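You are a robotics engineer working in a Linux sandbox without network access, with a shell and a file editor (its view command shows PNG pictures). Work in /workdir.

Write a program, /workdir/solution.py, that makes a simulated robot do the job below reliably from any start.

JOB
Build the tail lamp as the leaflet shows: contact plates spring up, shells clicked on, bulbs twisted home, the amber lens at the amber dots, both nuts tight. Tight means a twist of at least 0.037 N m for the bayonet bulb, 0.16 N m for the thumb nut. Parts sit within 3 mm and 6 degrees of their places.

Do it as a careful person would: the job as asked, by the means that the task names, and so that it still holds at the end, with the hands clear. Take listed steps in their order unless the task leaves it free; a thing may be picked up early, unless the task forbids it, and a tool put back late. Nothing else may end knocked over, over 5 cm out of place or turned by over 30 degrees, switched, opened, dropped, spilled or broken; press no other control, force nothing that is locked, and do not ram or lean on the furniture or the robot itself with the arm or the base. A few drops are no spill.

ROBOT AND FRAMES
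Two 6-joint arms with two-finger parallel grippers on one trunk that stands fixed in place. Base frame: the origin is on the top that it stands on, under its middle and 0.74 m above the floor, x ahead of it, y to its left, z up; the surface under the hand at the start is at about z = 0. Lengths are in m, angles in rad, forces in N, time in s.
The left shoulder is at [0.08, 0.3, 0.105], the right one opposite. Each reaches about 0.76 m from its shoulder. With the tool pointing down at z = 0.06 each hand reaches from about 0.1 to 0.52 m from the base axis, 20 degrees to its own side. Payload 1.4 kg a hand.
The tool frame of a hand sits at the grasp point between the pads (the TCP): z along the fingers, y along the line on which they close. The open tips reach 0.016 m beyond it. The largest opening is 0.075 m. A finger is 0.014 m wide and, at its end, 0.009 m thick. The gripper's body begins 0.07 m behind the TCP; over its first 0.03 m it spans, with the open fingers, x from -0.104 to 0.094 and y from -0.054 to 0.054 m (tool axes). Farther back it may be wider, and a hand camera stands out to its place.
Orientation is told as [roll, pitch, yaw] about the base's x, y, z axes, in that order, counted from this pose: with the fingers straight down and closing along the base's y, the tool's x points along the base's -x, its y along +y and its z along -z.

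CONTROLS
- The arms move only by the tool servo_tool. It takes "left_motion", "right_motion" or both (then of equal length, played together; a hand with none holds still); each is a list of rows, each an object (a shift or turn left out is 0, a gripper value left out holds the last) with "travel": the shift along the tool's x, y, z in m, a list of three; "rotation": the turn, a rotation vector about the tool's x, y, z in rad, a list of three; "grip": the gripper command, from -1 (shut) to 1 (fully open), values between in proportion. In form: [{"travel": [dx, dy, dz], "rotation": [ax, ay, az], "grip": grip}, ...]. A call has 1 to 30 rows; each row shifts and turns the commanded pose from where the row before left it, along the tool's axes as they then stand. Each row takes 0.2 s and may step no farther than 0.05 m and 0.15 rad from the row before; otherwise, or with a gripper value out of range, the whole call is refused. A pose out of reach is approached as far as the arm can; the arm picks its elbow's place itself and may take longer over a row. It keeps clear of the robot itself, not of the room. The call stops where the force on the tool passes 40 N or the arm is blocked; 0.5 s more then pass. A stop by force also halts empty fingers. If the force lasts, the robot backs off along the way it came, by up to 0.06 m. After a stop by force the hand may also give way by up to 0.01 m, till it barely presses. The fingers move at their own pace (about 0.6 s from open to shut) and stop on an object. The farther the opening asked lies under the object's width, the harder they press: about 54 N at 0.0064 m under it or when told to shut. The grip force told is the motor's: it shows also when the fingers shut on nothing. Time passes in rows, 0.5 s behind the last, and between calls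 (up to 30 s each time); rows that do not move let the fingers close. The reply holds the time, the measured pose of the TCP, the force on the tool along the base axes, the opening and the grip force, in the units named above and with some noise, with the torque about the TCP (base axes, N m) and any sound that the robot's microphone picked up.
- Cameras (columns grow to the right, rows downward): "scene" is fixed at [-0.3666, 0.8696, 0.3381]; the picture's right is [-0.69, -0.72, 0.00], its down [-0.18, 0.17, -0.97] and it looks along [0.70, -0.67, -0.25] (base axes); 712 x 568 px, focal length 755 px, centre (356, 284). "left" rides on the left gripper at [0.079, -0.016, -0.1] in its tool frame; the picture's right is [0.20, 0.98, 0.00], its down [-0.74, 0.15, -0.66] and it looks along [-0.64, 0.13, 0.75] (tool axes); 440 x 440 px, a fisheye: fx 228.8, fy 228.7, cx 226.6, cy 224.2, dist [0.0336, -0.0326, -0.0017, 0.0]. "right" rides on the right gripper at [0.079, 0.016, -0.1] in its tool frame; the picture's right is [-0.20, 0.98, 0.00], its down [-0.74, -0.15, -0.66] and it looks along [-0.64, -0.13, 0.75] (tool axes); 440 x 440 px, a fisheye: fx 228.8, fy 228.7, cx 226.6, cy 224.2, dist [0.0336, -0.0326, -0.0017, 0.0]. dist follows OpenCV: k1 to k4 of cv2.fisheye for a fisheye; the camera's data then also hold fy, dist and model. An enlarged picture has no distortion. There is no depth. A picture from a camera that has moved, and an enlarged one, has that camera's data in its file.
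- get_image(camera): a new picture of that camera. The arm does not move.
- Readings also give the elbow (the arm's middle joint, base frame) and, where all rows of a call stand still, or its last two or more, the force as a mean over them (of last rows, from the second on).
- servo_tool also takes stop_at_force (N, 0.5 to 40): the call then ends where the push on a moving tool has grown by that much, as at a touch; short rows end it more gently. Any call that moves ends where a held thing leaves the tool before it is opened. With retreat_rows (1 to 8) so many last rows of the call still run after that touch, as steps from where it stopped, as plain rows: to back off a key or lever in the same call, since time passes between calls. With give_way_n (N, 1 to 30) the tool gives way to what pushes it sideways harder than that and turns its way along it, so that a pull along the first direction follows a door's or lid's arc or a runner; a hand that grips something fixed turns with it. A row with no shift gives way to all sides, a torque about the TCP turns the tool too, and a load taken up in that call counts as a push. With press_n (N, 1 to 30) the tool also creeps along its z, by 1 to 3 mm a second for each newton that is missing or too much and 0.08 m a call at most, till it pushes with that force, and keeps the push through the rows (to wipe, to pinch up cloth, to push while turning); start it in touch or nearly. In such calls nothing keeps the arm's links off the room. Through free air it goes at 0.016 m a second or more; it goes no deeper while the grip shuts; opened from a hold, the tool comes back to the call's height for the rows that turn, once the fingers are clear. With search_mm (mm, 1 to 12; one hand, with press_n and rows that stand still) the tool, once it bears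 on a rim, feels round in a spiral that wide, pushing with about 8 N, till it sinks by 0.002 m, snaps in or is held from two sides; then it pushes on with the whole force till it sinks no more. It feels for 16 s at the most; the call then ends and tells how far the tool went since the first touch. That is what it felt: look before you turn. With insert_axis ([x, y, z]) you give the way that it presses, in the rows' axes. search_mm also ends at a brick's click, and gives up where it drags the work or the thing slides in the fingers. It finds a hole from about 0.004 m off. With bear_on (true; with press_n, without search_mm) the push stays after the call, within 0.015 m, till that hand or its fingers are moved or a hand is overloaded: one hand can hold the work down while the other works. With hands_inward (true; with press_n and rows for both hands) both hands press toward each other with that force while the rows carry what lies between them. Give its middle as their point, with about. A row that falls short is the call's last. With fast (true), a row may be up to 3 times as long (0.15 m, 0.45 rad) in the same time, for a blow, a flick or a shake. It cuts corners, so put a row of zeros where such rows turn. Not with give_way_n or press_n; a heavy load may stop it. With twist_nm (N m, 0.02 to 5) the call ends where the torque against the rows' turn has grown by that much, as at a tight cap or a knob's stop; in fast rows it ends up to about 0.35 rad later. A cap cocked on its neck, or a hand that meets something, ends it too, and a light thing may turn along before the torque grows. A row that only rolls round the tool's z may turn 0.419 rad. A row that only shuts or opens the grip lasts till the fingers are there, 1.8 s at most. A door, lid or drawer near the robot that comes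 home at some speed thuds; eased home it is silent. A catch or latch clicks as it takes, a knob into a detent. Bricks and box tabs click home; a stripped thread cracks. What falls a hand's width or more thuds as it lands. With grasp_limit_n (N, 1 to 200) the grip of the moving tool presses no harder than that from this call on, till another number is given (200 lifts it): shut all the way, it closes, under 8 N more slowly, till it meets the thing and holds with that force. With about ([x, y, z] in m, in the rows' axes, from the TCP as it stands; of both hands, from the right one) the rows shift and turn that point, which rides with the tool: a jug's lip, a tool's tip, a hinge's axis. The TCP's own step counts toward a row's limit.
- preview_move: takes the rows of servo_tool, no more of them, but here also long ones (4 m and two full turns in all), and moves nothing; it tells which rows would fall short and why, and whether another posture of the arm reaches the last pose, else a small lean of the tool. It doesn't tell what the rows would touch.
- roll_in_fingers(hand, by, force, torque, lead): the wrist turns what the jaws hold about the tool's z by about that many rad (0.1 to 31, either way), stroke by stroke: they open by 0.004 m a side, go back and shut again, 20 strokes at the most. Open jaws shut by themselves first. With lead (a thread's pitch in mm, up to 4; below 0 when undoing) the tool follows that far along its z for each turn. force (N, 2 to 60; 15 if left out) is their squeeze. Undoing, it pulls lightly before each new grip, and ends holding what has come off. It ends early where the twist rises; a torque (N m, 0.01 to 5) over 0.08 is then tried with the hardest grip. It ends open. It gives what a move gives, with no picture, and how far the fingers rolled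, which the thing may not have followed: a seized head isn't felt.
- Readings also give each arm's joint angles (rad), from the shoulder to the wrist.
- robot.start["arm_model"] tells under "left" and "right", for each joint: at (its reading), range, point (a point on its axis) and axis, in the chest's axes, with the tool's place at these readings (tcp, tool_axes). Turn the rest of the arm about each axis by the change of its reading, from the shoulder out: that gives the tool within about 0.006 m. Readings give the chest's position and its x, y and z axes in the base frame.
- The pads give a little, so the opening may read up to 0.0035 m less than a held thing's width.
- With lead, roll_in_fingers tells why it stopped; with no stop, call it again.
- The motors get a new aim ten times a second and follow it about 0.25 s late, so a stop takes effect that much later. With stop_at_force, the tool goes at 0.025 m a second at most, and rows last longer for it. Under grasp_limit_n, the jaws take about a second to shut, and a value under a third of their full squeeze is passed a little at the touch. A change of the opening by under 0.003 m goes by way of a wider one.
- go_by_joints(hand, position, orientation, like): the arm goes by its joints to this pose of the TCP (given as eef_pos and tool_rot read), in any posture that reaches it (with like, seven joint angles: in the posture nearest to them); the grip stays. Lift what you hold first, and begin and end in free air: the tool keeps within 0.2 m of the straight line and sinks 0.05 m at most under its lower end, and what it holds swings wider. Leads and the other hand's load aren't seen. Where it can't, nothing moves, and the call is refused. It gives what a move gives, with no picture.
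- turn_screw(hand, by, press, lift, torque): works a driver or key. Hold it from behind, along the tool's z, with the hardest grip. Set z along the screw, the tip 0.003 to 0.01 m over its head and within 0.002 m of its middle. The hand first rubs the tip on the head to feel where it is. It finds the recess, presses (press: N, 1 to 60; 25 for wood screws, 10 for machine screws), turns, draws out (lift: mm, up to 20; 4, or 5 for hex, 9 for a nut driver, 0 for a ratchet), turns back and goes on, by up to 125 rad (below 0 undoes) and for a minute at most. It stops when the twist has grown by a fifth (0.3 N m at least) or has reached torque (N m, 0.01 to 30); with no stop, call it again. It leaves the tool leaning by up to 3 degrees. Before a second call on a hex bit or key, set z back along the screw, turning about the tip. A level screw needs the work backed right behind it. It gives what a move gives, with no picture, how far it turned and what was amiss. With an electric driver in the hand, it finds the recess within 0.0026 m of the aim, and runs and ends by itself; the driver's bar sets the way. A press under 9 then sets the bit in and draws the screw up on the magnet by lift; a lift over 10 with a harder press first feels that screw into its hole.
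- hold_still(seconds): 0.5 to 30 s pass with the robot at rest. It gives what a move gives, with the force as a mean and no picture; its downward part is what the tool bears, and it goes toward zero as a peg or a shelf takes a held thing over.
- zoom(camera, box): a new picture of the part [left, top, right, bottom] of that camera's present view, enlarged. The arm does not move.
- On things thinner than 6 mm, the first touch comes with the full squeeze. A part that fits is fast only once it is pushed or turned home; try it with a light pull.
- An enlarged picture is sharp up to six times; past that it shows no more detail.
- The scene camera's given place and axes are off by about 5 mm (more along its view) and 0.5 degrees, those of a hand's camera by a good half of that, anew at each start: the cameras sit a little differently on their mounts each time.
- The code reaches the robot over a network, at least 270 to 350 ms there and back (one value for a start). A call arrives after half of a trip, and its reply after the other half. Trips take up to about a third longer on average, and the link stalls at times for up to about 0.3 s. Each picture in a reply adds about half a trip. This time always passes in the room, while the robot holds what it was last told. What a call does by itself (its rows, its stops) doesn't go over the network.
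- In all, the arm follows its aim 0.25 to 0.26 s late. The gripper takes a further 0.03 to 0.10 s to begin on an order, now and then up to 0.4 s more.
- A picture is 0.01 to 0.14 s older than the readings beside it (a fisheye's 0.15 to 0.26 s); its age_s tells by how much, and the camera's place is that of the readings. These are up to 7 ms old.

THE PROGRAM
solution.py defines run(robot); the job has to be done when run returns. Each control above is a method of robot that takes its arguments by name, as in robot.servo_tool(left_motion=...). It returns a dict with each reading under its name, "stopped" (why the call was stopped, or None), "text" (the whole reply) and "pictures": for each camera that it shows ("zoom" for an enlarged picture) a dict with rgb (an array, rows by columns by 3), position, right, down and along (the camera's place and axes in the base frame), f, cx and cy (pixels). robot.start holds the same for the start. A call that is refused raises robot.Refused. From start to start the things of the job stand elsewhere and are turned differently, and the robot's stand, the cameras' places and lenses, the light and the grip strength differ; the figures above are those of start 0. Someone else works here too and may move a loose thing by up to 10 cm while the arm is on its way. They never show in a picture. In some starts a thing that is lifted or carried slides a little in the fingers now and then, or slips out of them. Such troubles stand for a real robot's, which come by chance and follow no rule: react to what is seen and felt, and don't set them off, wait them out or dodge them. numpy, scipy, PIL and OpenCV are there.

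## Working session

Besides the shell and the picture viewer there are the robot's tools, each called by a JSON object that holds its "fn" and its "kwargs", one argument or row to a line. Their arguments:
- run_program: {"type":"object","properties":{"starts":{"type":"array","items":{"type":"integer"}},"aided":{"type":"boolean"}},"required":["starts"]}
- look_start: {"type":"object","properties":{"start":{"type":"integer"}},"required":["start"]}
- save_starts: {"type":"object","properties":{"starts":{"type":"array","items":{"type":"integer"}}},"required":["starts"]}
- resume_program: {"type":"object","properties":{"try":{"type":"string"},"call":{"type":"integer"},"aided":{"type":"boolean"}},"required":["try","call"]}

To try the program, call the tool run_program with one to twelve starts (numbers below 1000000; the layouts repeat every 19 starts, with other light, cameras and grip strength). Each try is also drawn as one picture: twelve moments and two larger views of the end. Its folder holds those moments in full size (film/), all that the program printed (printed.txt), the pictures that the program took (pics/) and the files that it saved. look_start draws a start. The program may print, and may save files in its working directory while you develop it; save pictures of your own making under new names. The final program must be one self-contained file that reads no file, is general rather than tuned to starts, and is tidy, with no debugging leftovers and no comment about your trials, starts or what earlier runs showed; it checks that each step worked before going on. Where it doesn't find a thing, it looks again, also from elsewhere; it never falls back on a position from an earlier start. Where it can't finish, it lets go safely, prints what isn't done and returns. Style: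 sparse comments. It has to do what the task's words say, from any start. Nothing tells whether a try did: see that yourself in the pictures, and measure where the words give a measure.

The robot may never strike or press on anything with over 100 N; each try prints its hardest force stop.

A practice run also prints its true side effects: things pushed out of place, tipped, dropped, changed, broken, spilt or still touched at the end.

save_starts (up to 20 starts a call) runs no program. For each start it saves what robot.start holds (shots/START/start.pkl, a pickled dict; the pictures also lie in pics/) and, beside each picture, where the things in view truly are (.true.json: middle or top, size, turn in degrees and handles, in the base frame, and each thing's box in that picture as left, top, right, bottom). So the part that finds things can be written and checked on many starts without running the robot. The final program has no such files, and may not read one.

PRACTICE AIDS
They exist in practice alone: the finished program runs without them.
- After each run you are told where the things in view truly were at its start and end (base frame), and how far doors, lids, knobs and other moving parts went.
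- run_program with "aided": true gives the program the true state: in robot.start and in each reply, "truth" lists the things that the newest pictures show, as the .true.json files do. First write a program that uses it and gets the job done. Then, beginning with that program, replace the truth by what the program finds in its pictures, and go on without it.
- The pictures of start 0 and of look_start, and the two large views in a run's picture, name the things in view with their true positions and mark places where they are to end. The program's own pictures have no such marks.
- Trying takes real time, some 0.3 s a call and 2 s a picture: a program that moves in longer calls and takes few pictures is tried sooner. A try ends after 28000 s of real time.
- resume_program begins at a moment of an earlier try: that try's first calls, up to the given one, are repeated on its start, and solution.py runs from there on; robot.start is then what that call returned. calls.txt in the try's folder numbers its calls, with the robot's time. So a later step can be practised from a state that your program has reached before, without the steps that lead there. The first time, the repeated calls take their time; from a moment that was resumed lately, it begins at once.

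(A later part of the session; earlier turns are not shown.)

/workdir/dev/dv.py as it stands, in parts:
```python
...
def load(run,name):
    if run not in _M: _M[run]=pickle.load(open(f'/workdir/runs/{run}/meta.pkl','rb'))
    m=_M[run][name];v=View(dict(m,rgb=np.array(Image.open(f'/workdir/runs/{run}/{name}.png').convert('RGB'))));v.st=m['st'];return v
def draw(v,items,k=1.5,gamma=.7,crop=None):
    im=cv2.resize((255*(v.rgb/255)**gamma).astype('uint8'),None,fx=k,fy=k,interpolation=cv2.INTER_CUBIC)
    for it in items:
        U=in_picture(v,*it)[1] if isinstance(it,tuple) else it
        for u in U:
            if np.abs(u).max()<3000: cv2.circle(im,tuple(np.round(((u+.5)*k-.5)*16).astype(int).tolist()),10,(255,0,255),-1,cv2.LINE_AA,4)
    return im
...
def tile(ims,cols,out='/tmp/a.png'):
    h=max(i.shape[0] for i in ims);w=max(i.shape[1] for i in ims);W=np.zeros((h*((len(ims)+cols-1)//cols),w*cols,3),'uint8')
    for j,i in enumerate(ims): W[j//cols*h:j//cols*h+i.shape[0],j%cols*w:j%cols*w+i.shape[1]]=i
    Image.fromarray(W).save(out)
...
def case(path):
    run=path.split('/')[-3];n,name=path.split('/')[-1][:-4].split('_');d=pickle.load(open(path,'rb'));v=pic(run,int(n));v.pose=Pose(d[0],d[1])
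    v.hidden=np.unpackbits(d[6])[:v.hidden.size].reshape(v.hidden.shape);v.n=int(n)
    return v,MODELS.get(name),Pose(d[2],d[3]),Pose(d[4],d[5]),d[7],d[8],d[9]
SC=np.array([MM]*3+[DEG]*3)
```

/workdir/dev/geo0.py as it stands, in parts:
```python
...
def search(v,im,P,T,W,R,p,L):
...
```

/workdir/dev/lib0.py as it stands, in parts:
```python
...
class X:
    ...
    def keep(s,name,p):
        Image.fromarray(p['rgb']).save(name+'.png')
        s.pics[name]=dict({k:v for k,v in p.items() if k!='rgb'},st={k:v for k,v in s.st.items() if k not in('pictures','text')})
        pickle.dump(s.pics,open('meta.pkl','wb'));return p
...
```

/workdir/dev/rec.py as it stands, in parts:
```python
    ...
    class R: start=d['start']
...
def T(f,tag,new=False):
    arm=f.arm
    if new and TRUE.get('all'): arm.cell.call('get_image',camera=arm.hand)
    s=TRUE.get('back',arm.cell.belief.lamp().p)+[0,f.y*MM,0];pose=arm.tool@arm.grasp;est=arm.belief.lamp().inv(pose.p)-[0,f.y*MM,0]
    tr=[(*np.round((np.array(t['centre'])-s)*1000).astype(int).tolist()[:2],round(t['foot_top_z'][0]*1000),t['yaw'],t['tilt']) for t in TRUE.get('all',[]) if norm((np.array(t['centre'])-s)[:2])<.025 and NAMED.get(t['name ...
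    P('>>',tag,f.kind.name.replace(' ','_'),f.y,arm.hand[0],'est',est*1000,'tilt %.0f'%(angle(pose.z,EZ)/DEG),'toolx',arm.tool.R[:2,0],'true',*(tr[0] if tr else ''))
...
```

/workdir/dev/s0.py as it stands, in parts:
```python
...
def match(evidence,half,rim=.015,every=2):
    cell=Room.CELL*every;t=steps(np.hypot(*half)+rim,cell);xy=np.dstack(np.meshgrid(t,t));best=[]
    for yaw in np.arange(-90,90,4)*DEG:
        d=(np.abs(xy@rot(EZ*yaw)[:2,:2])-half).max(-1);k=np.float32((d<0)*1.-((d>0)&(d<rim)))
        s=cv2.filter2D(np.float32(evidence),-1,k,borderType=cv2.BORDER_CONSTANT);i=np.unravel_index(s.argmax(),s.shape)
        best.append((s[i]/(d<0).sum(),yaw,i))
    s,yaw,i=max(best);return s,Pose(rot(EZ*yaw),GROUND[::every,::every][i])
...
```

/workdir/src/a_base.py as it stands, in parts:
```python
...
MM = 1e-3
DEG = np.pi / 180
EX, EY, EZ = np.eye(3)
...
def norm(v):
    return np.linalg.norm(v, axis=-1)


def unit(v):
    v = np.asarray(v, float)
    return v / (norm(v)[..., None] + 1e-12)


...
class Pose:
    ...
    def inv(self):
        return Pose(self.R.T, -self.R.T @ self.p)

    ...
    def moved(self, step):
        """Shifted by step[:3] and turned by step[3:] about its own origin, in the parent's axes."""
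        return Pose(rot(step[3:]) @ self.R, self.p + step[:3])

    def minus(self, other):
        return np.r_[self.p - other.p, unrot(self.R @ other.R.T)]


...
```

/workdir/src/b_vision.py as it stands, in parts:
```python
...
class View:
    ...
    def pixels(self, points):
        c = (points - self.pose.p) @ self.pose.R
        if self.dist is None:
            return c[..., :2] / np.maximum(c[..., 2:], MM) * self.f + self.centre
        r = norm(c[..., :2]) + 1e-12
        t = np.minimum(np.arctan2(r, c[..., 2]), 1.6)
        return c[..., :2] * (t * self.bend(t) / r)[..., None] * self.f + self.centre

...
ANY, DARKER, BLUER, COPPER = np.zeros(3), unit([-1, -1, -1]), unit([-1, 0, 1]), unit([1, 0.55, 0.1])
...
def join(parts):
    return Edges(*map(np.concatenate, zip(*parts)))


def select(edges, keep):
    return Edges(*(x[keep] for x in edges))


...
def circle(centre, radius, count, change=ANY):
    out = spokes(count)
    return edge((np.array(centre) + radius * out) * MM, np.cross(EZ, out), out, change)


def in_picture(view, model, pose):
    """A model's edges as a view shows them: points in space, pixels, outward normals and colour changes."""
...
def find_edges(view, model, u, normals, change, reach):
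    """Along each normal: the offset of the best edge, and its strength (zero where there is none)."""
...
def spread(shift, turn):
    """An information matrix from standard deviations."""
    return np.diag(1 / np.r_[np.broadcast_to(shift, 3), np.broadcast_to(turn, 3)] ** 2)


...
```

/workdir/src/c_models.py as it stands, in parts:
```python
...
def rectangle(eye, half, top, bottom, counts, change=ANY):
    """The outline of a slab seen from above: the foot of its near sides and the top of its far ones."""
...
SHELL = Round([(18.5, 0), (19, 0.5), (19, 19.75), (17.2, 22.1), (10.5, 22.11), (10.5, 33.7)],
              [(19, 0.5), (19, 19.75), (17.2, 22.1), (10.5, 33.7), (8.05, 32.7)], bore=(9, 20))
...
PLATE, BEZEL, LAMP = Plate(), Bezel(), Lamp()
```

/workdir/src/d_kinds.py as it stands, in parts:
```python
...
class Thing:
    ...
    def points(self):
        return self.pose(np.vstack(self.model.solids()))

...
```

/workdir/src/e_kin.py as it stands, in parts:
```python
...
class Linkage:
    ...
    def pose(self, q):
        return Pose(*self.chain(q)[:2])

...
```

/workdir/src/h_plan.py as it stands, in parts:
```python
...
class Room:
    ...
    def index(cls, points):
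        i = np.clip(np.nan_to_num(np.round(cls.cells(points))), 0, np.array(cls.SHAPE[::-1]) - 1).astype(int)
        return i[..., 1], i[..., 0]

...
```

{"fn": "run_program", "kwargs": {
  "starts": [0,8,9]
}}

```text
start 0: the program ran to its end; ended at 204 s after 91 calls; force stops 0; side effects: none; picture: runs/025_start0/film.png
truly, at the start (base frame, m): bulb contact plate middle [0.184, 0.472, 0.007], turned -44.0 degrees; bulb contact plate middle [0.248, 0.349, 0.005], turned -129.0 degrees; bulb contact plate middle [0.294, 0.288, 0.007], turned -5.0 degrees; amber lens middle [0.454, 0.332, 0.031], turned -6.0 degrees; red lens middle [0.483, 0.508, 0.031], turned -117.0 degrees; white lens middle [0.429, 0.416, 0.031], turned 76.0 degrees; bezel middle [0.477, -0.223, 0.017], turned -88.0 degrees; socket shell middle [0.278, 0.412, 0.017], turned 23.0 degrees; bayonet bulb middle [0.167, -0.104, 0.019], turned -55.0 degrees; socket shell middle [0.343, 0.442, 0.017], turned -81.0 degrees; bayonet bulb middle [0.128, -0.18, 0.019], turned -162.0 degrees; socket shell middle [0.476, 0.184, 0.017], turned 81.0 degrees; bayonet bulb middle [0.302, -0.2, 0.019], turned -12.0 degrees; thumb nut middle [0.365, -0.101, 0.008], turned 166.0 degrees; thumb nut middle [0.394, -0.252, 0.008], turned 85.0 degrees; bezel rest middle [0.477, -0.223, 0.007], turned -88.0 degrees
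truly, at the end (base frame, m): bulb contact plate middle [0.184, 0.472, 0.007], turned -44.0 degrees; bulb contact plate middle [0.248, 0.349, 0.005], turned -129.0 degrees; bulb contact plate middle [0.294, 0.288, 0.007], turned -5.0 degrees; amber lens middle [0.454, 0.332, 0.031], turned -6.0 degrees; red lens middle [0.483, 0.508, 0.031], turned -117.0 degrees; white lens middle [0.429, 0.416, 0.031], turned 76.0 degrees; bezel middle [0.477, -0.223, 0.017], turned -88.0 degrees; socket shell middle [0.278, 0.412, 0.017], turned 23.0 degrees; bayonet bulb middle [0.167, -0.104, 0.019], turned -55.0 degrees; socket shell middle [0.343, 0.442, 0.017], turned -81.0 degrees; bayonet bulb middle [0.128, -0.18, 0.019], turned -162.0 degrees; socket shell middle [0.476, 0.184, 0.017], turned 81.0 degrees; bayonet bulb middle [0.302, -0.2, 0.019], turned -12.0 degrees; thumb nut middle [0.365, -0.101, 0.008], turned 166.0 degrees; thumb nut middle [0.394, -0.252, 0.008], turned 85.0 degrees; tail lamp back middle [0.36, 0.1, 0.022], turned -90.0 degrees

start 8: the program ran to its end; ended at 203 s after 91 calls; force stops 0; side effects: none; picture: runs/025_start8/film.png
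truly, at the start (base frame, m): bulb contact plate middle [0.253, 0.395, 0.008], turned 66.0 degrees; bulb contact plate middle [0.193, 0.299, 0.007], turned -34.0 degrees; bulb contact plate middle [0.28, 0.182, 0.007], turned 26.0 degrees; amber lens middle [0.437, 0.219, 0.031], turned 136.0 degrees; red lens middle [0.465, 0.417, 0.031], turned -100.0 degrees; white lens middle [0.44, 0.339, 0.031], turned 105.0 degrees; bezel middle [0.486, -0.251, 0.017], turned -88.0 degrees; socket shell middle [0.353, 0.353, 0.017], turned 82.0 degrees; bayonet bulb middle [0.223, -0.144, 0.019], turned -94.0 degrees; socket shell middle [0.216, 0.147, 0.017], turned 60.0 degrees; bayonet bulb middle [0.339, -0.217, 0.019], turned 16.0 degrees; socket shell middle [0.34, 0.252, 0.017], turned 49.0 degrees; bayonet bulb middle [0.222, -0.447, 0.019], turned -34.0 degrees; thumb nut middle [0.383, -0.331, 0.008], turned -19.0 degrees; thumb nut middle [0.378, -0.265, 0.008], turned -159.0 degrees; bezel rest middle [0.486, -0.251, 0.007], turned -88.0 degrees
truly, at the end (base frame, m): bulb contact plate middle [0.253, 0.395, 0.008], turned 66.0 degrees; bulb contact plate middle [0.193, 0.299, 0.007], turned -34.0 degrees; bulb contact plate middle [0.28, 0.182, 0.007], turned 26.0 degrees; amber lens middle [0.437, 0.219, 0.031], turned 136.0 degrees; red lens middle [0.465, 0.417, 0.031], turned -100.0 degrees; white lens middle [0.44, 0.339, 0.031], turned 105.0 degrees; bezel middle [0.486, -0.251, 0.017], turned -88.0 degrees; socket shell middle [0.353, 0.353, 0.017], turned 82.0 degrees; bayonet bulb middle [0.223, -0.144, 0.019], turned -94.0 degrees; socket shell middle [0.216, 0.147, 0.017], turned 60.0 degrees; bayonet bulb middle [0.339, -0.217, 0.019], turned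 16.0 degrees; socket shell middle [0.34, 0.252, 0.017], turned 49.0 degrees; bayonet bulb middle [0.222, -0.447, 0.019], turned -34.0 degrees; thumb nut middle [0.383, -0.331, 0.008], turned -19.0 degrees; thumb nut middle [0.378, -0.265, 0.008], turned -159.0 degrees; bezel rest middle [0.486, -0.251, 0.007], turned -88.0 degrees

start 9: the program ran to its end; ended at 202 s after 91 calls; force stops 0; side effects: none; picture: runs/025_start9/film.png
truly, at the start (base frame, m): bulb contact plate middle [0.129, 0.181, 0.012], turned 23.0 degrees; bulb contact plate middle [0.21, 0.212, 0.007], turned 45.0 degrees; bulb contact plate middle [0.159, 0.018, 0.012], turned 70.0 degrees; amber lens middle [0.392, 0.191, 0.031], turned -174.0 degrees; red lens middle [0.476, 0.328, 0.031], turned -81.0 degrees; white lens middle [0.394, 0.282, 0.031], turned 122.0 degrees; bezel middle [0.465, -0.411, 0.017], turned -75.0 degrees; socket shell middle [0.221, 0.38, 0.017], turned 165.0 degrees; socket shell middle [0.273, 0.196, 0.017], turned -151.0 degrees; bayonet bulb middle [0.144, -0.401, 0.019], turned -25.0 degrees; socket shell middle [0.237, 0.083, 0.017], turned 104.0 degrees; bayonet bulb middle [0.33, -0.401, 0.019], turned 166.0 degrees; thumb nut middle [0.263, -0.256, 0.008], turned 92.0 degrees; thumb nut middle [0.354, -0.496, 0.008], turned 30.0 degrees; bezel rest middle [0.465, -0.411, 0.007], turned -75.0 degrees; bulb block middle [0.26, -0.375, 0.009], turned -90.0 degrees
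truly, at the end (base frame, m): bulb contact plate middle [0.129, 0.181, 0.012], turned 23.0 degrees; bulb contact plate middle [0.21, 0.212, 0.007], turned 45.0 degrees; bulb contact plate middle [0.159, 0.018, 0.012], turned 70.0 degrees; amber lens middle [0.392, 0.191, 0.031], turned -174.0 degrees; red lens middle [0.476, 0.328, 0.031], turned -81.0 degrees; white lens middle [0.394, 0.282, 0.031], turned 122.0 degrees; bezel middle [0.465, -0.411, 0.017], turned -75.0 degrees; socket shell middle [0.221, 0.38, 0.017], turned 165.0 degrees; socket shell middle [0.273, 0.196, 0.017], turned -151.0 degrees; bayonet bulb middle [0.144, -0.401, 0.019], turned -25.0 degrees; socket shell middle [0.237, 0.083, 0.017], turned 104.0 degrees; bayonet bulb middle [0.33, -0.401, 0.019], turned 166.0 degrees; thumb nut middle [0.263, -0.256, 0.008], turned 92.0 degrees; thumb nut middle [0.354, -0.496, 0.008], turned 30.0 degrees; tail lamp back middle [0.36, -0.1, 0.022], turned -90.0 degrees; leaflet middle [0.578, -0.027, 0.133], turned -89.0 degrees
```

```bash
cd /workdir; cat > dev/m32.py <<'EOF'
import pickle,numpy as np,glob,collections,sys
np.set_printoptions(linewidth=200,suppress=True,precision=2)
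D=np.pi/180;R=collections.defaultdict(list)
for f in glob.glob(f'runs/{sys.argv[1]}_*/fr.pkl'):
    data,st=pickle.load(open(f,'rb'))
    for tag,k,n,info,res in data:
        for i in (0,1):
            path,aim,way,bias,gp=info[i];q,p,F,T=res[i];out=gp[:2]-[.06,.3-.6*i];out/=np.linalg.norm(out);e=(p-gp)*1e3
            R[tag,k].append(np.r_[e[:2]@out,e[0]*-out[1]+e[1]*out[0],e[2],(q-path[-1])/D,way,(aim-q-bias)/D])
for key in sorted(R):
    a=np.array(R[key]);w=a[:,9:15]
    print(key,len(a),'mean',a[:,:3].mean(0),'rms',np.sqrt((a[:,:3]**2).mean(0)),'joint rms',np.sqrt((a[:,3:9]**2).mean(0)),'fric',(a[:,15:]*w).sum(0)/(w*w).sum(0))
EOF
python3 dev/m32.py 025
```

```text
('again', 0) 18 mean [-0.94  0.22  0.47] rms [1.09 0.52 1.01] joint rms [0.09 0.19 0.24 0.29 0.09 0.11] fric [0.09 0.17 0.21 0.28 0.14 0.14]
('again', 0.7) 18 mean [0.07 0.2  0.28] rms [0.45 0.5  0.63] joint rms [0.1  0.12 0.23 0.18 0.05 0.08] fric [0.06 0.15 0.08 0.33 0.37 0.47]
('again', 1) 54 mean [-0.3  -0.03  0.21] rms [0.78 0.61 0.61] joint rms [0.14 0.17 0.23 0.23 0.08 0.2 ] fric [0.05 0.2  0.18 0.4  0.47 0.48]
('again', 1.4) 18 mean [-1.01 -0.38  1.2 ] rms [1.39 0.95 1.52] joint rms [0.14 0.22 0.21 0.44 0.13 0.39] fric [0.05 0.22 0.19 0.34 0.58 0.46]
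('away', 0) 18 mean [ 0.7   0.06 -1.1 ] rms [1.   0.87 1.7 ] joint rms [0.16 0.27 0.4  0.49 0.07 0.34] fric [0.08 0.17 0.23 0.41 0.21 0.29]
('away', 0.7) 18 mean [0.28 0.3  0.06] rms [0.84 1.01 0.86] joint rms [0.19 0.2  0.29 0.17 0.05 0.25] fric [0.01 0.22 0.07 0.35 0.37 0.43]
('away', 1) 54 mean [-0.54 -0.    0.66] rms [0.93 0.75 1.08] joint rms [0.15 0.21 0.34 0.32 0.08 0.23] fric [0.07 0.19 0.12 0.3  0.54 0.47]
('away', 1.4) 18 mean [-1.3  -0.53  1.88] rms [1.53 0.91 2.23] joint rms [0.14 0.32 0.33 0.48 0.09 0.41] fric [0.06 0.11 0.2  0.34 0.6  0.49]
('back', 0) 6 mean [ 1.35  0.07 -0.48] rms [1.42 0.62 0.61] joint rms [0.13 0.18 0.12 0.39 0.1  0.57] fric [0.08 0.13 0.06 0.38 0.04 0.56]
('back', 1) 6 mean [-0.01  1.34 -0.1 ] rms [0.68 1.46 1.  ] joint rms [0.25 0.17 0.29 0.27 0.13 0.26] fric [-0.11  0.22  0.21  0.5   0.25  0.59]
('back', 1.4) 6 mean [ 0.9   1.09 -0.13] rms [1.05 1.29 0.63] joint rms [0.2  0.31 0.27 0.4  0.1  0.34] fric [-0.01  0.18  0.16  0.39  0.97  0.56]
('down', 0) 18 mean [-1.17  0.21  2.15] rms [1.3  0.62 2.31] joint rms [0.09 0.25 0.33 0.62 0.09 0.13] fric [0.06 0.23 0.25 0.57 0.2  0.21]
('down', 0.7) 18 mean [0.16 0.17 0.19] rms [0.52 0.44 0.65] joint rms [0.1  0.17 0.25 0.19 0.07 0.08] fric [0.05 0.06 0.31 0.48 0.41 0.52]
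('down', 1) 54 mean [ 0.37  0.16 -0.59] rms [0.73 0.62 0.88] joint rms [0.13 0.18 0.19 0.22 0.06 0.16] fric [0.02 0.14 0.21 0.41 0.54 0.5 ]
('down', 1.4) 18 mean [ 1.1   0.34 -1.76] rms [1.25 0.9  1.88] joint rms [0.15 0.29 0.28 0.49 0.1  0.31] fric [0.09 0.1  0.19 0.33 0.58 0.57]
('go', 1) 24 mean [-0.71  0.41 -0.13] rms [1.1  1.06 1.08] joint rms [0.18 0.18 0.33 0.37 0.12 0.21] fric [0.01 0.19 0.04 0.24 0.76 0.49]
('hover', 0) 18 mean [-0.83  0.2   0.62] rms [1.08 0.62 1.24] joint rms [0.12 0.22 0.27 0.32 0.09 0.15] fric [0.01 0.17 0.07 0.27 0.15 0.17]
('hover', 0.7) 18 mean [-0.12  0.04  0.04] rms [0.7  0.6  0.77] joint rms [0.11 0.17 0.21 0.16 0.07 0.12] fric [0.08 0.13 0.2  0.44 0.38 0.43]
('hover', 1) 54 mean [ 0.21  0.22 -0.61] rms [0.69 0.85 0.97] joint rms [0.16 0.15 0.22 0.26 0.06 0.25] fric [0.02 0.19 0.11 0.36 0.51 0.44]
('hover', 1.4) 18 mean [ 0.5   0.32 -1.31] rms [1.02 1.11 1.66] joint rms [0.18 0.3  0.38 0.38 0.15 0.37] fric [0.01 0.14 0.15 0.45 0.49 0.54]
('turn', 0) 24 mean [ 0.19 -0.22  0.04] rms [1.29 0.69 0.5 ] joint rms [0.11 0.21 0.21 0.32 0.06 0.59] fric [-0.01  0.13  0.05  0.27  0.04  0.57]
('turn', 1) 24 mean [ 0.11 -0.15 -0.14] rms [0.8  0.75 0.63] joint rms [0.15 0.17 0.24 0.26 0.07 0.17] fric [0.08 0.22 0.14 0.32 0.51 0.59]
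('turn', 1.4) 24 mean [ 0.33 -0.22  0.08] rms [1.72 0.97 0.63] joint rms [0.16 0.27 0.33 0.39 0.1  0.39] fric [0.09 0.13 0.11 0.41 0.65 0.56]
```

```bash
cd /workdir
cat > dev/bias.py <<'EOF'
import sys,re,glob,numpy as np,collections
np.set_printoptions(linewidth=200,suppress=True,precision=1)
R=collections.defaultdict(list);S=collections.defaultdict(list)
for f in sorted(glob.glob(f'runs/{sys.argv[1]}_*/log.txt')):
    stuck=False
    for l in open(f):
        if 'STUCK' in l: stuck=True
        if '## take' in l: stuck=False
        m=re.search(r'>> look (\S+) (\S+) (\S) est \[(.*?)\] tilt (\S+) toolx \[(.*?)\] true (.+)',l)
        if m and len(m[7].split())==5 and not stuck:
            e=np.array(m[4].split(),float);tx=np.array(m[6].split(),float);t=np.array(m[7].split(),float);d=e-t[:3]
            tx/=np.linalg.norm(tx);k=m[1].split('_')[-1]
            R[k].append([d[:2]@tx,d[1]*tx[0]-d[0]*tx[1],d[2],d[0],d[1],t[4]]);S[f.split('/')[1],m[3]].append(d)
for k,v in R.items(): v=np.array(v);print(k,len(v),'toolx,side,z,X,Y,tilt',v.mean(0),'sd',v.std(0))
for k,v in S.items(): v=np.array(v);print(k,len(v),v.mean(0),v.std(0))
EOF
python3 dev/bias.py 023; grep -h 'fit Lamp' runs/023_start12/log.txt | sed -n '8,60p' | awk 'NR%2' | cut -c1-110
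```

```text
plate 24 toolx,side,z,X,Y,tilt [-0.4  0.  -0.9  0.3 -0.2  1.3] sd [0.6 0.6 0.5 0.5 0.7 0.7]
shell 24 toolx,side,z,X,Y,tilt [ 0.7 -0.  -0.  -1.  -0.   1.1] sd [0.8 0.8 0.5 0.8 0.5 0.3]
bulb 24 toolx,side,z,X,Y,tilt [-0.7 -0.7  4.4 -1.   0.5  1.9] sd [1.7 1.4 5.9 1.3 1.8 1.2]
lens 18 toolx,side,z,X,Y,tilt [ 1.2  1.2  2.6 -1.8 -0.1  1.4] sd [1.5 0.8 1.3 1.2 1.  0.7]
bezel 3 toolx,side,z,X,Y,tilt [-1.7  0.3 15.8 -0.7  1.9  7.3] sd [2.3 0.9 4.7 0.6 2.1 3.3]
nut 6 toolx,side,z,X,Y,tilt [-1.4 -2.6 -0.5 -2.6 -0.9  3.5] sd [0.8 0.3 1.2 0.9 0.9 0.5]
('023_start12', 'r') 23 [-1.4 -0.   2.1] [1.  1.3 3.9]
('023_start12', 'l') 6 [-0.2 -0.8  0.1] [1.  0.9 1. ]
('023_start3', 'l') 22 [-0.5 -0.3  0.7] [1.1 1.1 1.7]
('023_start3', 'r') 3 [0.5 3.  7.6] [0.9 1.4 8.9]
('023_start6', 'l') 27 [-1.6 -0.   1.7] [1.2 0.8 2.7]
('023_start7', 'r') 18 [-0.4  0.4  2.3] [1.2 1.1 7.4]
30    fit Lamp 0.98 217 [ 357.9 -214.9   -2.9] d [-2.5 -3.1 -2.9 -0.4  0.4 -0.1]
62    fit Lamp 0.86 237 [ 356.1 -211.9    1.3] d [-3.2  0.3  1.3 -0.2  0.2  0.3]
76    fit Lamp 0.87 238 [ 357.6 -210.1    0.5] d [-2.   0.1  0.5 -0.1  0.2  0.2]
97    fit Lamp 0.86 296 [ 359.8 -209.4    1.1] d [-0.1  0.1  1.1  0.  -0.  -0.1]
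124    fit Lamp 0.84 270 [ 362.3 -207.6    8.1] d [2.2 1.6 8.1 0.2 0.5 0.3]
138    fit Lamp 0.84 267 [ 360.9 -211.7    0.2] d [-0.2  1.5  0.2  0.2  0.1  0. ]
158    fit Lamp 0.91 126 [ 359.7 -213.3    0.1] d [-1.4 -0.2  0.1 -0.1  0.2  0.1]
188    fit Lamp 0.86 185 [ 362.5 -211.8    1.6] d [ 1.3  1.1  1.6  0.2 -0.3  0. ]
198    fit Lamp 0.86 173 [ 360.9 -212.6    0.9] d [-0.3  0.5  0.9  0.1 -0.   0.1]
226    fit Lamp 0.91 231 [ 361.8 -212.9    1.3] d [ 0.6  0.4  1.3 -0.2  0.2  0.2]
240    fit Lamp 0.87 237 [ 362.6 -211.9    0.9] d [ 1.4  1.5  0.9  0.1 -0.   0.2]
260    fit Lamp 0.92 208 [ 360.  -212.9   -0.2] d [-0.8  0.7 -0.2  0.2  0.1 -0.1]
305    fit Lamp 0.78 202 [ 359.8 -212.9    0.7] d [-1.2  0.7  0.7  0.1  0.1  0.3]
337    fit Lamp 0.90 305 [ 360.  -214.2    0.4] d [-1.  -0.4  0.4 -0.1  0.2 -0.1]
358    fit Lamp 0.85 196 [ 360.5 -214.7   -0.2] d [-0.6 -1.  -0.2 -0.1  0.1 -0.1]
437    fit Lamp 0.92 295 [ 359.9 -215.4    0. ] d [-1.1 -1.7  0.  -0.2  0.2 -0. ]
457    fit Lamp 0.85 210 [ 360.5 -212.8    0.5] d [-0.4  0.8  0.5  0.2 -0.  -0.1]
485    fit Lamp 0.95 130 [ 360.8 -214.4   -0.8] d [-0.  -0.7 -0.8 -0.1  0.1 -0.1]
500    fit Lamp 0.92 111 [ 363.1 -213.9    0.6] d [ 2.2  0.3  0.6 -0.1 -0.2  0.2]
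522    fit Lamp 0.91 165 [ 358.7 -215.1   -1. ] d [-2.  -0.7 -1.  -0.2  0.3  0.1]
542    fit Lamp 0.92 163 [ 359.  -215.5   -1.1] d [-1.4 -1.1 -1.1 -0.2  0.2 -0. ]
567    fit Lamp 0.94 64 [ 360.6 -213.8    0.7] d [ 0.5  0.6  0.7  0.2 -0.1 -0.1]
581    fit Lamp 0.90 81 [ 359.  -215.7   -0. ] d [-1.  -1.3 -0.  -0.1  0.2 -0.2]
608    fit Lamp 0.67 80 [ 359.4 -211.9   -0.8] d [-0.7  2.5 -0.8  0.3  0.   0.1]
621    fit Lamp 0.66 73 [ 359.7 -214.3   -0.1] d [-0.2  0.4 -0.1  0.1 -0.  -0. ]
678    fit Lamp 0.64 76 [ 359.7 -213.5    0.6] d [-0.2  1.2  0.6  0.1 -0.   0.2]
```

```bash
cd /workdir; for r in 12 3 6 7; do grep -B1 'LEFT' runs/023_start$r/log.txt | grep -v '^--' | paste - - | sed -E 's/^([0-9]+) +fit (\w+) ([0-9.]+) ([0-9]+) .* d (\[[^]]*\]).*LEFT (\S+) (\S+) (\w) .*toolx (\[[^]]*\]).*/\2 \1 \3 \4 \5 \7 \8 \9/' | sed "s/^/$r /"; done | sed 's/  */ /g; s/\[ /[/g' | sort -k2,2 -s
```

```text
12 Bezel 593 0.73 173 [-1. 0.1 1.6 -0.1 -0. -0.5] 0 r [-0.1 -1. ]
6 Bezel 532 0.55 124 [0. 0.4 1.6 0.3 -0.1 0.6] 0 l [0. 0.9]
12 Plate 77 0.56 120 [0.6 0.7 -1. 0.2 -0.1 0.2] -66 r [-1. 0.]
12 Plate 108 0.60 142 [0.5 0.5 -0.6 -0.1 -0.1 0.4] 0 r [-1. -0.2]
12 Plate 139 0.49 121 [-0.9 -0.4 0.2 -0.1 -0.1 0.2] 66 l [-0.6 0.6]
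3 Plate 94 0.64 150 [0.7 -0.2 -1.6 0.2 -0.3 -0.8] -66 l [-0.7 0.7]
3 Plate 122 0.55 126 [1. -0.5 -1.1 0.4 -0.2 -0.6] 66 l [-1. 0.3]
3 Plate 165 0.37 88 [-0.2 1.2 -0.7 0. 0. -0.1] 0 l [-0.9 0.5]
6 Plate 72 0.54 127 [1.1 -0.7 -1. 0.2 -0.2 0.9] -66 l [-0.9 0.5]
6 Plate 101 0.57 131 [0.2 -0.7 0.1 0. -0.1 -0.4] 0 l [-1. 0.3]
6 Plate 183 0.55 105 [-0.6 -1.2 -0.9 0.2 -0.4 -0.5] 66 l [-0.2 0.9]
7 Plate 82 0.63 147 [0.8 0. -0.8 0.4 -0.2 -0.1] -66 r [-1. 0.2]
7 Plate 111 0.60 136 [0.4 -0.2 -1.3 0.4 -0. 0.2] 0 r [-1. -0.]
7 Plate 144 0.60 137 [-0.2 -0.5 -0.5 0. -0. -0.7] 66 r [-1. -0.3]
12 bulb 290 0.58 91 [-0. 0.3 0.4 0.1 0.1 0. ] 66 r [-1. -0.2]
12 bulb 338 0.59 88 [-0.3 0.5 0.4 -0. 0.1 0. ] 0 r [-1. -0.1]
12 bulb 438 0.60 94 [-1. 0.4 0.3 0. 0.2 -0. ] -66 r [-1. 0.]
3 bulb 353 0.64 101 [-0.5 -0.6 0.5 -0.2 0.1 -0. ] 66 l [-0.9 0.4]
3 bulb 401 0.64 99 [-0.4 0. -0.1 0.2 0. -0. ] 0 l [-0.7 0.7]
3 bulb 456 0.60 96 [0.9 -0. 2. 0.1 -0.1 -0. ] -66 r [-0.7 0.7]
6 bulb 314 0.54 84 [-0.3 -0.2 0.6 0.1 -0. -0. ] 66 l [-1. 0.2]
6 bulb 362 0.53 79 [-0.4 -0.9 0.5 0.2 -0.1 -0.1] 0 l [-0.9 0.5]
6 bulb 410 0.56 87 [-0.5 -0.4 0.7 0. -0.1 -0. ] -66 l [-0.8 0.6]
7 bulb 358 0.61 95 [-0.5 0.1 1. -0.2 0.1 0. ] 66 r [-1. -0.3]
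12 lens 469 0.62 88 [-0.1 -0.6 0.4 -0.1 -0.1 -0. ] 66 r [-0.8 -0.2]
12 lens 501 0.60 63 [-0.4 -0.6 -0.1 -0. 0.1 -0. ] 0 l [-0.2 0.7]
12 lens 553 0.82 97 [0.6 -0.5 4.6 -0.1 -0.9 0. ] -66 r [0.3 0.9]
3 lens 487 0.56 76 [-0.4 -0. 0.8 -0.3 0.1 0. ] 66 l [-1. -0.]
3 lens 519 0.57 76 [1.1 -0.2 1. 0.1 -0.2 0. ] 0 l [0. 1.]
3 lens 559 0.65 86 [1.1 0.3 3.1 0.4 -0.3 0. ] -66 l [0.7 0.7]
6 lens 440 0.42 59 [-0.8 -0.2 1.1 0.1 -0. -0. ] 66 l [-0.8 0.2]
6 lens 471 0.47 64 [-0.9 0.6 1.5 0.1 -0.1 0. ] 0 l [-0.2 0.9]
6 lens 501 0.52 72 [0.8 -0.6 0.8 0.2 -0.1 -0. ] -66 l [-0.7 0.7]
12 shell 171 0.91 240 [0.2 0.7 -0.4 0.3 -1.2 0. ] -66 r [-0. -1.]
12 shell 210 0.93 204 [0.2 0.5 -0.1 -0.1 -1.2 0. ] 0 r [-0.4 -0.7]
12 shell 241 0.87 192 [0.8 -0.9 -1. 0. -0.9 -0.1] 66 l [-0.6 0.6]
3 shell 213 0.95 272 [1. -0.6 -0.6 -0.3 -1.1 0. ] -66 l [-0.7 0.7]
3 shell 263 0.93 268 [1.1 -1.1 -1.1 -0.2 -1.3 -0. ] 0 l [-0.7 0.7]
3 shell 304 0.94 271 [1. -0.4 -1.1 -0.2 -1.4 -0. ] 66 l [-0.7 0.7]
6 shell 210 0.77 201 [0.3 -0.3 -0.4 -0.2 -1.1 -0. ] -66 l [-0.7 0.7]
6 shell 238 0.83 222 [0.1 0.3 -0.6 0.2 -1.3 0. ] 0 l [-1. 0.]
6 shell 266 0.88 219 [-0.1 0.1 0.4 0.4 -1.3 0. ] 66 l [-1. 0.]
7 shell 191 0.96 241 [0.1 0.2 -1. -0.1 -1.2 0. ] -66 r [-1. -0.]
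7 shell 240 0.93 222 [1.3 -0.6 -1. -0.1 -1.6 -0.1] 0 r [-0.8 0.5]
7 shell 272 0.88 202 [0.4 -0.2 -0.3 0.4 -1.2 -0. ] 66 r [-0.8 -0.2]
```

```bash
cd /workdir; ls runs/023_start12/pics | grep -c true; cat runs/023_start12/pics/17[01]_zoom.json | head -c 1500; echo; ls shots/12 shots/12/pics 2>/dev/null; python3 -c "
import json,glob
f=glob.glob('shots/12/**/*right*.true.json',recursive=True)[0];d=json.load(open(f));print(json.dumps(d)[:1800])"; cat dev/dv.py
```

```text
0

shots/12:
pics
start.pkl

shots/12/pics:
000_left.json
000_left.png
000_left.true.json
000_right.json
000_right.png
000_right.true.json
000_scene.json
000_scene.png
000_scene.true.json
{"time_s": 0.0, "things": [{"name": "bulb contact plate", "centre": [0.31, 0.156, 0.007], "size": [0.027, 0.028, 0.014], "yaw": -74.0, "tilt": 0, "foot_top_z": [0.0, 0.014]}, {"name": "bulb contact plate", "centre": [0.204, 0.115, 0.007], "size": [0.027, 0.028, 0.014], "yaw": -71.0, "tilt": 0, "foot_top_z": [0.0, 0.014]}, {"name": "bulb contact plate", "centre": [0.247, -0.059, 0.007], "size": [0.027, 0.028, 0.014], "yaw": 132.0, "tilt": 0, "foot_top_z": [0.0, 0.014]}, {"name": "amber lens", "centre": [0.478, -0.062, 0.031], "size": [0.052, 0.052, 0.061], "yaw": 63.0, "tilt": 0, "foot_top_z": [0.0, 0.061], "box": [388, 147, 437, 201]}, {"name": "red lens", "centre": [0.491, 0.249, 0.031], "size": [0.052, 0.052, 0.061], "yaw": 111.0, "tilt": 0, "foot_top_z": [0.0, 0.061]}, {"name": "white lens", "centre": [0.459, 0.03, 0.031], "size": [0.052, 0.052, 0.061], "yaw": -15.0, "tilt": 0, "foot_top_z": [0.0, 0.061], "box": [430, 129, 475, 184]}, {"name": "bezel", "centre": [0.493, -0.535, 0.017], "size": [0.276, 0.058, 0.005], "yaw": -90.0, "tilt": 0, "foot_top_z": [0.014, 0.019], "box": [37, 214, 161, 279]}, {"name": "socket shell",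 "centre": [0.372, 0.262, 0.017], "size": [0.038, 0.038, 0.033], "yaw": 43.0, "tilt": 0, "foot_top_z": [0.0, 0.033]}, {"name": "bayonet bulb", "centre": [0.224, -0.294, 0.019], "size": [0.019, 0.019, 0.037], "yaw": -67.0, "tilt": 0, "foot_top_z": [0.0, 0.037], "box": [159, -30, 194, -5]}, {"name": "socket shell", "centre": [0.372, 0.146, 0.017], "size": [0.038, 0.038, 0.033], "yaw": 67.0, "tilt": 0, "foot_top_z": [0.0, 0.033]}, {"name": "bayonet bulb", "centre": [0.236, -0.445, 0.024], "size": [0.019, 0.019, 0.037], "yaw": 94.0, "tilt": 0, "foot_top_z": [0.005, 0.042], "box": [26, 44, 64, 80]}, {"name": "socket shell", "centre": [0.378, 0.035, 0.017
import sys,pickle,glob,json
from PIL import Image
for _f in sorted(glob.glob('/workdir/src/[a-y]_*.py')): exec(compile(open(_f).read(),_f,'exec'))
np.set_printoptions(linewidth=200,suppress=True,precision=2)
def rpy(r): return Rotation.from_euler('xyz',r).as_matrix()@TOOL_DOWN
_M={}
def load(run,name):
    if run not in _M: _M[run]=pickle.load(open(f'/workdir/runs/{run}/meta.pkl','rb'))
    m=_M[run][name];v=View(dict(m,rgb=np.array(Image.open(f'/workdir/runs/{run}/{name}.png').convert('RGB'))));v.st=m['st'];return v
def draw(v,items,k=1.5,gamma=.7,crop=None):
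    im=cv2.resize((255*(v.rgb/255)**gamma).astype('uint8'),None,fx=k,fy=k,interpolation=cv2.INTER_CUBIC)
    for it in items:
        U=in_picture(v,*it)[1] if isinstance(it,tuple) else it
        for u in U:
            if np.abs(u).max()<3000: cv2.circle(im,tuple(np.round(((u+.5)*k-.5)*16).astype(int).tolist()),10,(255,0,255),-1,cv2.LINE_AA,4)
    return im
def label(im,t): cv2.putText(im,str(t),(3,14),0,.45,(255,255,0),1,cv2.LINE_AA);return im
def tile(ims,cols,out='/tmp/a.png'):
    h=max(i.shape[0] for i in ims);w=max(i.shape[1] for i in ims);W=np.zeros((h*((len(ims)+cols-1)//cols),w*cols,3),'uint8')
    for j,i in enumerate(ims): W[j//cols*h:j//cols*h+i.shape[0],j%cols*w:j%cols*w+i.shape[1]]=i
    Image.fromarray(W).save(out)
def calib(make,g,obs,free,sig=1.0,iters=(6,5,4,3,3,2,2),report=True):
    """obs: list of [views,pose,prior,mean]; refines model parameters g[free] by scoring edge offsets."""
    g0=dict(g);g=dict(g)
    for L in iters:
        H=np.eye(len(free))/sig**2;b=np.array([(g0[a]-g[a]) for a in free])/sig**2
        for o in obs:
            views,pose,prior,mean=o[:4];mk=lambda g:make(g,*o[4:]);m=mk(g)
            f=fit_edges(views,m,pose,prior,L,mean);o[1]=pose=f.pose;A=np.zeros((6+len(free),)*2);c=np.zeros(6+len(free));A[:6,:6]=prior;c[:6]=-prior@pose.minus(mean)
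            for v in views:
                P,u,n,ch=in_picture(v,m,pose)
                if len(u)<5: continue
                off,s=find_edges(v,m,u,n,ch,L)
                sl=np.column_stack([((v.pixels(P+e*1e-5)-u)*n).sum(1) for e in np.eye(3)])*1e5;J=[sl,np.cross(P-pose.p,sl)]
                for a in free:
                    u2=in_picture(v,mk(dict(g,**{a:g[a]+1e-3})),pose)[1]
                    d=u2[np.argmin(norm(u[:,None]-u2[None]),1)]-u;d[norm(d)>.05]=0
                    J.append((d*n).sum(1)[:,None]*1e3)
                J=np.hstack(J);w=(s>0)/(1+(off/(L/3))**2)**2/1.0
                A+=J.T@(J*w[:,None]);c+=J.T@(w*off)
            S=A[6:,:6]@np.linalg.inv(A[:6,:6]);H+=A[6:,6:]-S@A[:6,6:];b+=c[6:]-S@c[:6];o.append if 0 else None
            o_share=f.share
        for a,x in zip(free,np.linalg.solve(H,b)): g[a]+=x
    if report: print({a:round(float(g[a]),2) for a in g})
    return g
MODELS=dict(shell=SHELL,lens=LENS,bulb=BULB,nut=NUT,Plate=PLATE,Bezel=BEZEL,Lamp=LAMP)
def pic(run,n):
    calls=[int(l.split()[0]) for l in open(f'/workdir/runs/{run}/calls.txt') if l.split()[-1] in('zoom','get_image')]
    fs=[x for x in sorted(glob.glob(f'/workdir/runs/{run}/pics/*.png'),key=lambda x:int(x.split('/')[-1].split('_')[0]))];f=fs[calls.index(n)-len(calls)]
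    return View(dict(json.load(open(f[:-4]+'.json')),rgb=np.array(Image.open(f).convert('RGB'))))
def case(path):
    run=path.split('/')[-3];n,name=path.split('/')[-1][:-4].split('_');d=pickle.load(open(path,'rb'));v=pic(run,int(n));v.pose=Pose(d[0],d[1])
    v.hidden=np.unpackbits(d[6])[:v.hidden.size].reshape(v.hidden.shape);v.n=int(n)
    return v,MODELS.get(name),Pose(d[2],d[3]),Pose(d[4],d[5]),d[7],d[8],d[9]
SC=np.array([MM]*3+[DEG]*3)cat: 'runs/023_start12/pics/17[01]_zoom.json': No such file or directory
```

```bash
cd /workdir; cat > dev/m33.py <<'EOF'
exec(open('dev/dv.py').read())
import re
G0=dict(jx=51.9,jy=164.8,jt=7.2,jb=.45,bx=29,by=139.6,bt=15.4,bb=8,dx=18,dy=107.8,dz=16,dr=5.54,sx=43.1,sy=156,sz=9.1,sr=3.64,shell=16.,ss=1.)
class L2(Model):
    radius,middle=120*MM,EZ*10*MM
    def __init__(s,g,shift): s.g,s.shift=g,shift
    def edges(s,eye):
        g=s.g;jig=rectangle(eye,(g['jx'],g['jy']),g['jt'],g['jb'],(60,20),BLUER)
        back=rectangle(eye,(g['bx'],g['by']),g['bt'],g['bb'],(90,20),unit(DARKER-.8*BLUER))
        x,y,z=np.abs(back.points.T)/MM
        free=np.where(x<g['bx']-.5,(z>12)|(x>21),np.where(z>12,(y>90)&(y<98)|(abs(y-33)<8),y<92))
        b=join([select(back,free)]+[circle((x,g['dy'],g['dz']),g['dr'],16,COPPER) for x in(-g['dx'],g['dx'])])
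        b=b._replace(points=b.points+s.shift)
        return join([jig,b]+[circle((x,y,g['sz']),g['sr'],10) for x in(-g['sx'],g['sx']) for y in(-g['sy'],g['sy'])])
class Sh(Model):
    def __init__(s,m,p,k): s.m,s.p,s.k=m,p,k
    def edges(s,eye):
        e=s.m.edges((eye-s.p)/s.k);return e._replace(points=e.points*s.k+s.p)
obs=[]
for run in sorted(glob.glob('runs/023_*')):
    for l in open(run+'/log.txt'):
        m=re.match(r'(\d+) >> LEFT socket_shell (\S+)',l)
        if m:
            n=int(m[1]);a=case(f'{run}/fit/{n-1:03d}_Lamp.pkl');b=case(f'{run}/fit/{n:03d}_shell.pkl')
            b[0].pose=a[0].pose;obs.append(dict(views=[a[0],b[0]],pose=a[2],y=float(m[2]),shift=np.zeros(3)))
    fs=sorted(glob.glob(run+'/fit/*_Lamp.pkl'))
    for f in fs[:14]:
        a=case(f);obs.append(dict(views=[a[0]],pose=a[2],y=0,shift=np.zeros(3)))
def models(g,o,shift): return [L2(g,shift),Sh(SHELL,np.array([0,o['y'],g['shell']])*MM+shift,g['ss'])]
def bundle(g,free,sig):
    g0=dict(g);g=dict(g)
    for px in (3,3,2,2,2,2):
        nf=len(free);H=np.diag(1/np.array(sig)**2);b=H@np.array([g0[a]-g[a] for a in free]);keep=[]
        for o in obs:
            A=np.zeros((8+nf,)*2);c=np.zeros(8+nf);s=(.5 if len(o['views'])>1 else .1);A[6,6]=A[7,7]=1/s**2;c[6:8]=-o['shift'][:2]/MM/s**2;A[:6,:6]+=spread(.02,5*DEG)
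            for i,v in enumerate(o['views']):
                m=models(g,o,o['shift'])[i];P,u,n,ch=in_picture(v,m,o['pose']);L=px*(1 if i==0 else 1.6)
                if len(u)<5: continue
                off,st=find_edges(v,m,u,n,ch,L)
                sl=np.column_stack([((v.pixels(P+e*1e-5)-u)*n).sum(1) for e in np.eye(3)])*1e5;J=[sl,np.cross(P-o['pose'].p,sl)]
                for m2 in [models(g,o,o['shift']+e*1e-6)[i] for e in(EX,EY)]+[models(dict(g,**{a:g[a]+(1e-3 if a!='ss' else 1e-4)}),o,o['shift'])[i] for a in free]:
                    u2=in_picture(v,m2,o['pose'])[1];d=u2[np.argmin(norm(u[:,None]-u2[None]),1)]-u;d[norm(d)>.05]=0;J.append((d*n).sum(1)[:,None]*1e3)
                J=np.hstack(J)
                if 'ss' in free: J[:,8+free.index('ss')]*=10
                w=(st>0)/(1+(off/(L/3))**2)**2/(L/2)**2;A+=J.T@(J*w[:,None]);c+=J.T@(w*off)
            Ai=np.linalg.inv(A[:8,:8]);S=A[8:,:8]@Ai;H+=A[8:,8:]-S@A[:8,8:];b+=c[8:]-S@c[:8];keep.append((Ai,A[:8,8:],c[:8]))
        x=np.linalg.solve(H,b) if nf else np.zeros(0)
        for a,d in zip(free,x): g[a]+=d
        for o,(Ai,B,c) in zip(obs,keep):
            s=Ai@(c-B@x);o['pose']=o['pose'].moved(s[:6]);o['shift']=o['shift']+np.r_[s[6:8],0]*MM
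    print({a:round(float(g[a]),3) for a in free});print(np.sqrt(np.diag(np.linalg.inv(H))));return g
p0=[o['pose'] for o in obs]
free=[a for a in G0 if a not in('ss','bb')]
g=bundle(G0,free,[1.]*len(free))
for o,p in zip(obs,p0):
    if len(o['views'])>1: print(o['pose'].minus(p)/SC,o['shift']/MM,o['pose'].inv(o['views'][0].pose.p)/MM)
print(np.mean([o['pose'].minus(p)/SC for o,p in zip(obs,p0) if len(o['views'])==1],0))
EOF
time python3 dev/m33.py
```

```text
{'jx': 52.165, 'jy': 166.501, 'jt': 5.554, 'jb': 1.223, 'bx': 28.923, 'by': 141.977, 'bt': 13.408, 'dx': 18.247, 'dy': 109.298, 'dz': 15.035, 'dr': 5.913, 'sx': 43.633, 'sy': 157.859, 'sz': 7.372, 'sr': 3.304, 'shell': 15.664}
[0.05 0.12 0.17 0.21 0.05 0.1  0.19 0.04 0.09 0.14 0.03 0.05 0.12 0.16 0.03 0.14]
[-0.13  1.42  0.43  0.32 -1.38  0.07] [ 0.58 -0.66  0.  ] [ -11.66 -147.95  177.28]
[-0.2   0.69  0.3  -0.05 -1.29 -0.2 ] [ 0.71 -0.13  0.  ] [ -75.12 -105.91  116.54]
[ 0.46 -1.08 -0.37 -0.27 -1.47 -0.21] [ 0.6  -0.07  0.  ] [-93.16 139.08 117.48]
[ 0.14  0.06  0.1   0.03 -0.81  0.08] [ 0.5 -0.1  0. ] [-50.56 -38.41 175.06]
[ 0.04 -0.41  0.46  0.01 -0.67 -0.05] [0.37 0.14 0.  ] [-54.63  27.87 172.4 ]
[ 0.09 -0.85 -0.29 -0.27 -1.2  -0.19] [0.86 0.36 0.  ] [-52.71  98.65 173.49]
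[ 0.2  -0.14  0.28  0.04 -0.96  0.07] [0.04 0.05 0.  ] [-65.79 -22.45 173.12]
[ 0.32 -0.14 -0.1   0.06 -1.23  0.04] [0.04 0.28 0.  ] [-75.42 -16.58 174.76]
[ 0.16 -0.75  0.1   0.1  -1.09 -0.01] [0.29 0.72 0.  ] [-94.55  49.75 162.74]
[ 0.17  0.38  0.28  0.09 -0.92  0.05] [-0.01 -0.02  0.  ] [-90.84 -52.29 165.63]
[ 0.38 -0.68 -0.3  -0.21 -1.14 -0.11] [0.66 0.11 0.  ] [-80.63  64.62 151.14]
[ 0.6  -0.43 -0.1   0.11 -1.37 -0.05] [0.11 0.18 0.  ] [-119.29   46.04  129.49]
[ 0.   -0.31  0.29  0.02 -0.73  0.01]
real	1m31.879s
user	1m26.328s
sys	0m1.190s
```

```bash
cd /workdir; cat > /tmp/v.py <<'EOF'
exec(open('dev/dv.py').read())
ims=[]
for run,n in(('023_start7',190),('023_start12',209)):
    a=case(f'runs/{run}/fit/{n:03d}_Lamp.pkl');v=a[0]
    u=in_picture(v,LAMP,a[2])[1];im=draw(v,[(LAMP,a[2])],3.2,.6);y0=int(max(u[:,1].min()*3.2-30,0));ims.append(im[y0:y0+520,50:1350])
tile(ims,1)
EOF
python3 /tmp/v.py
```

```text
(no output)
```

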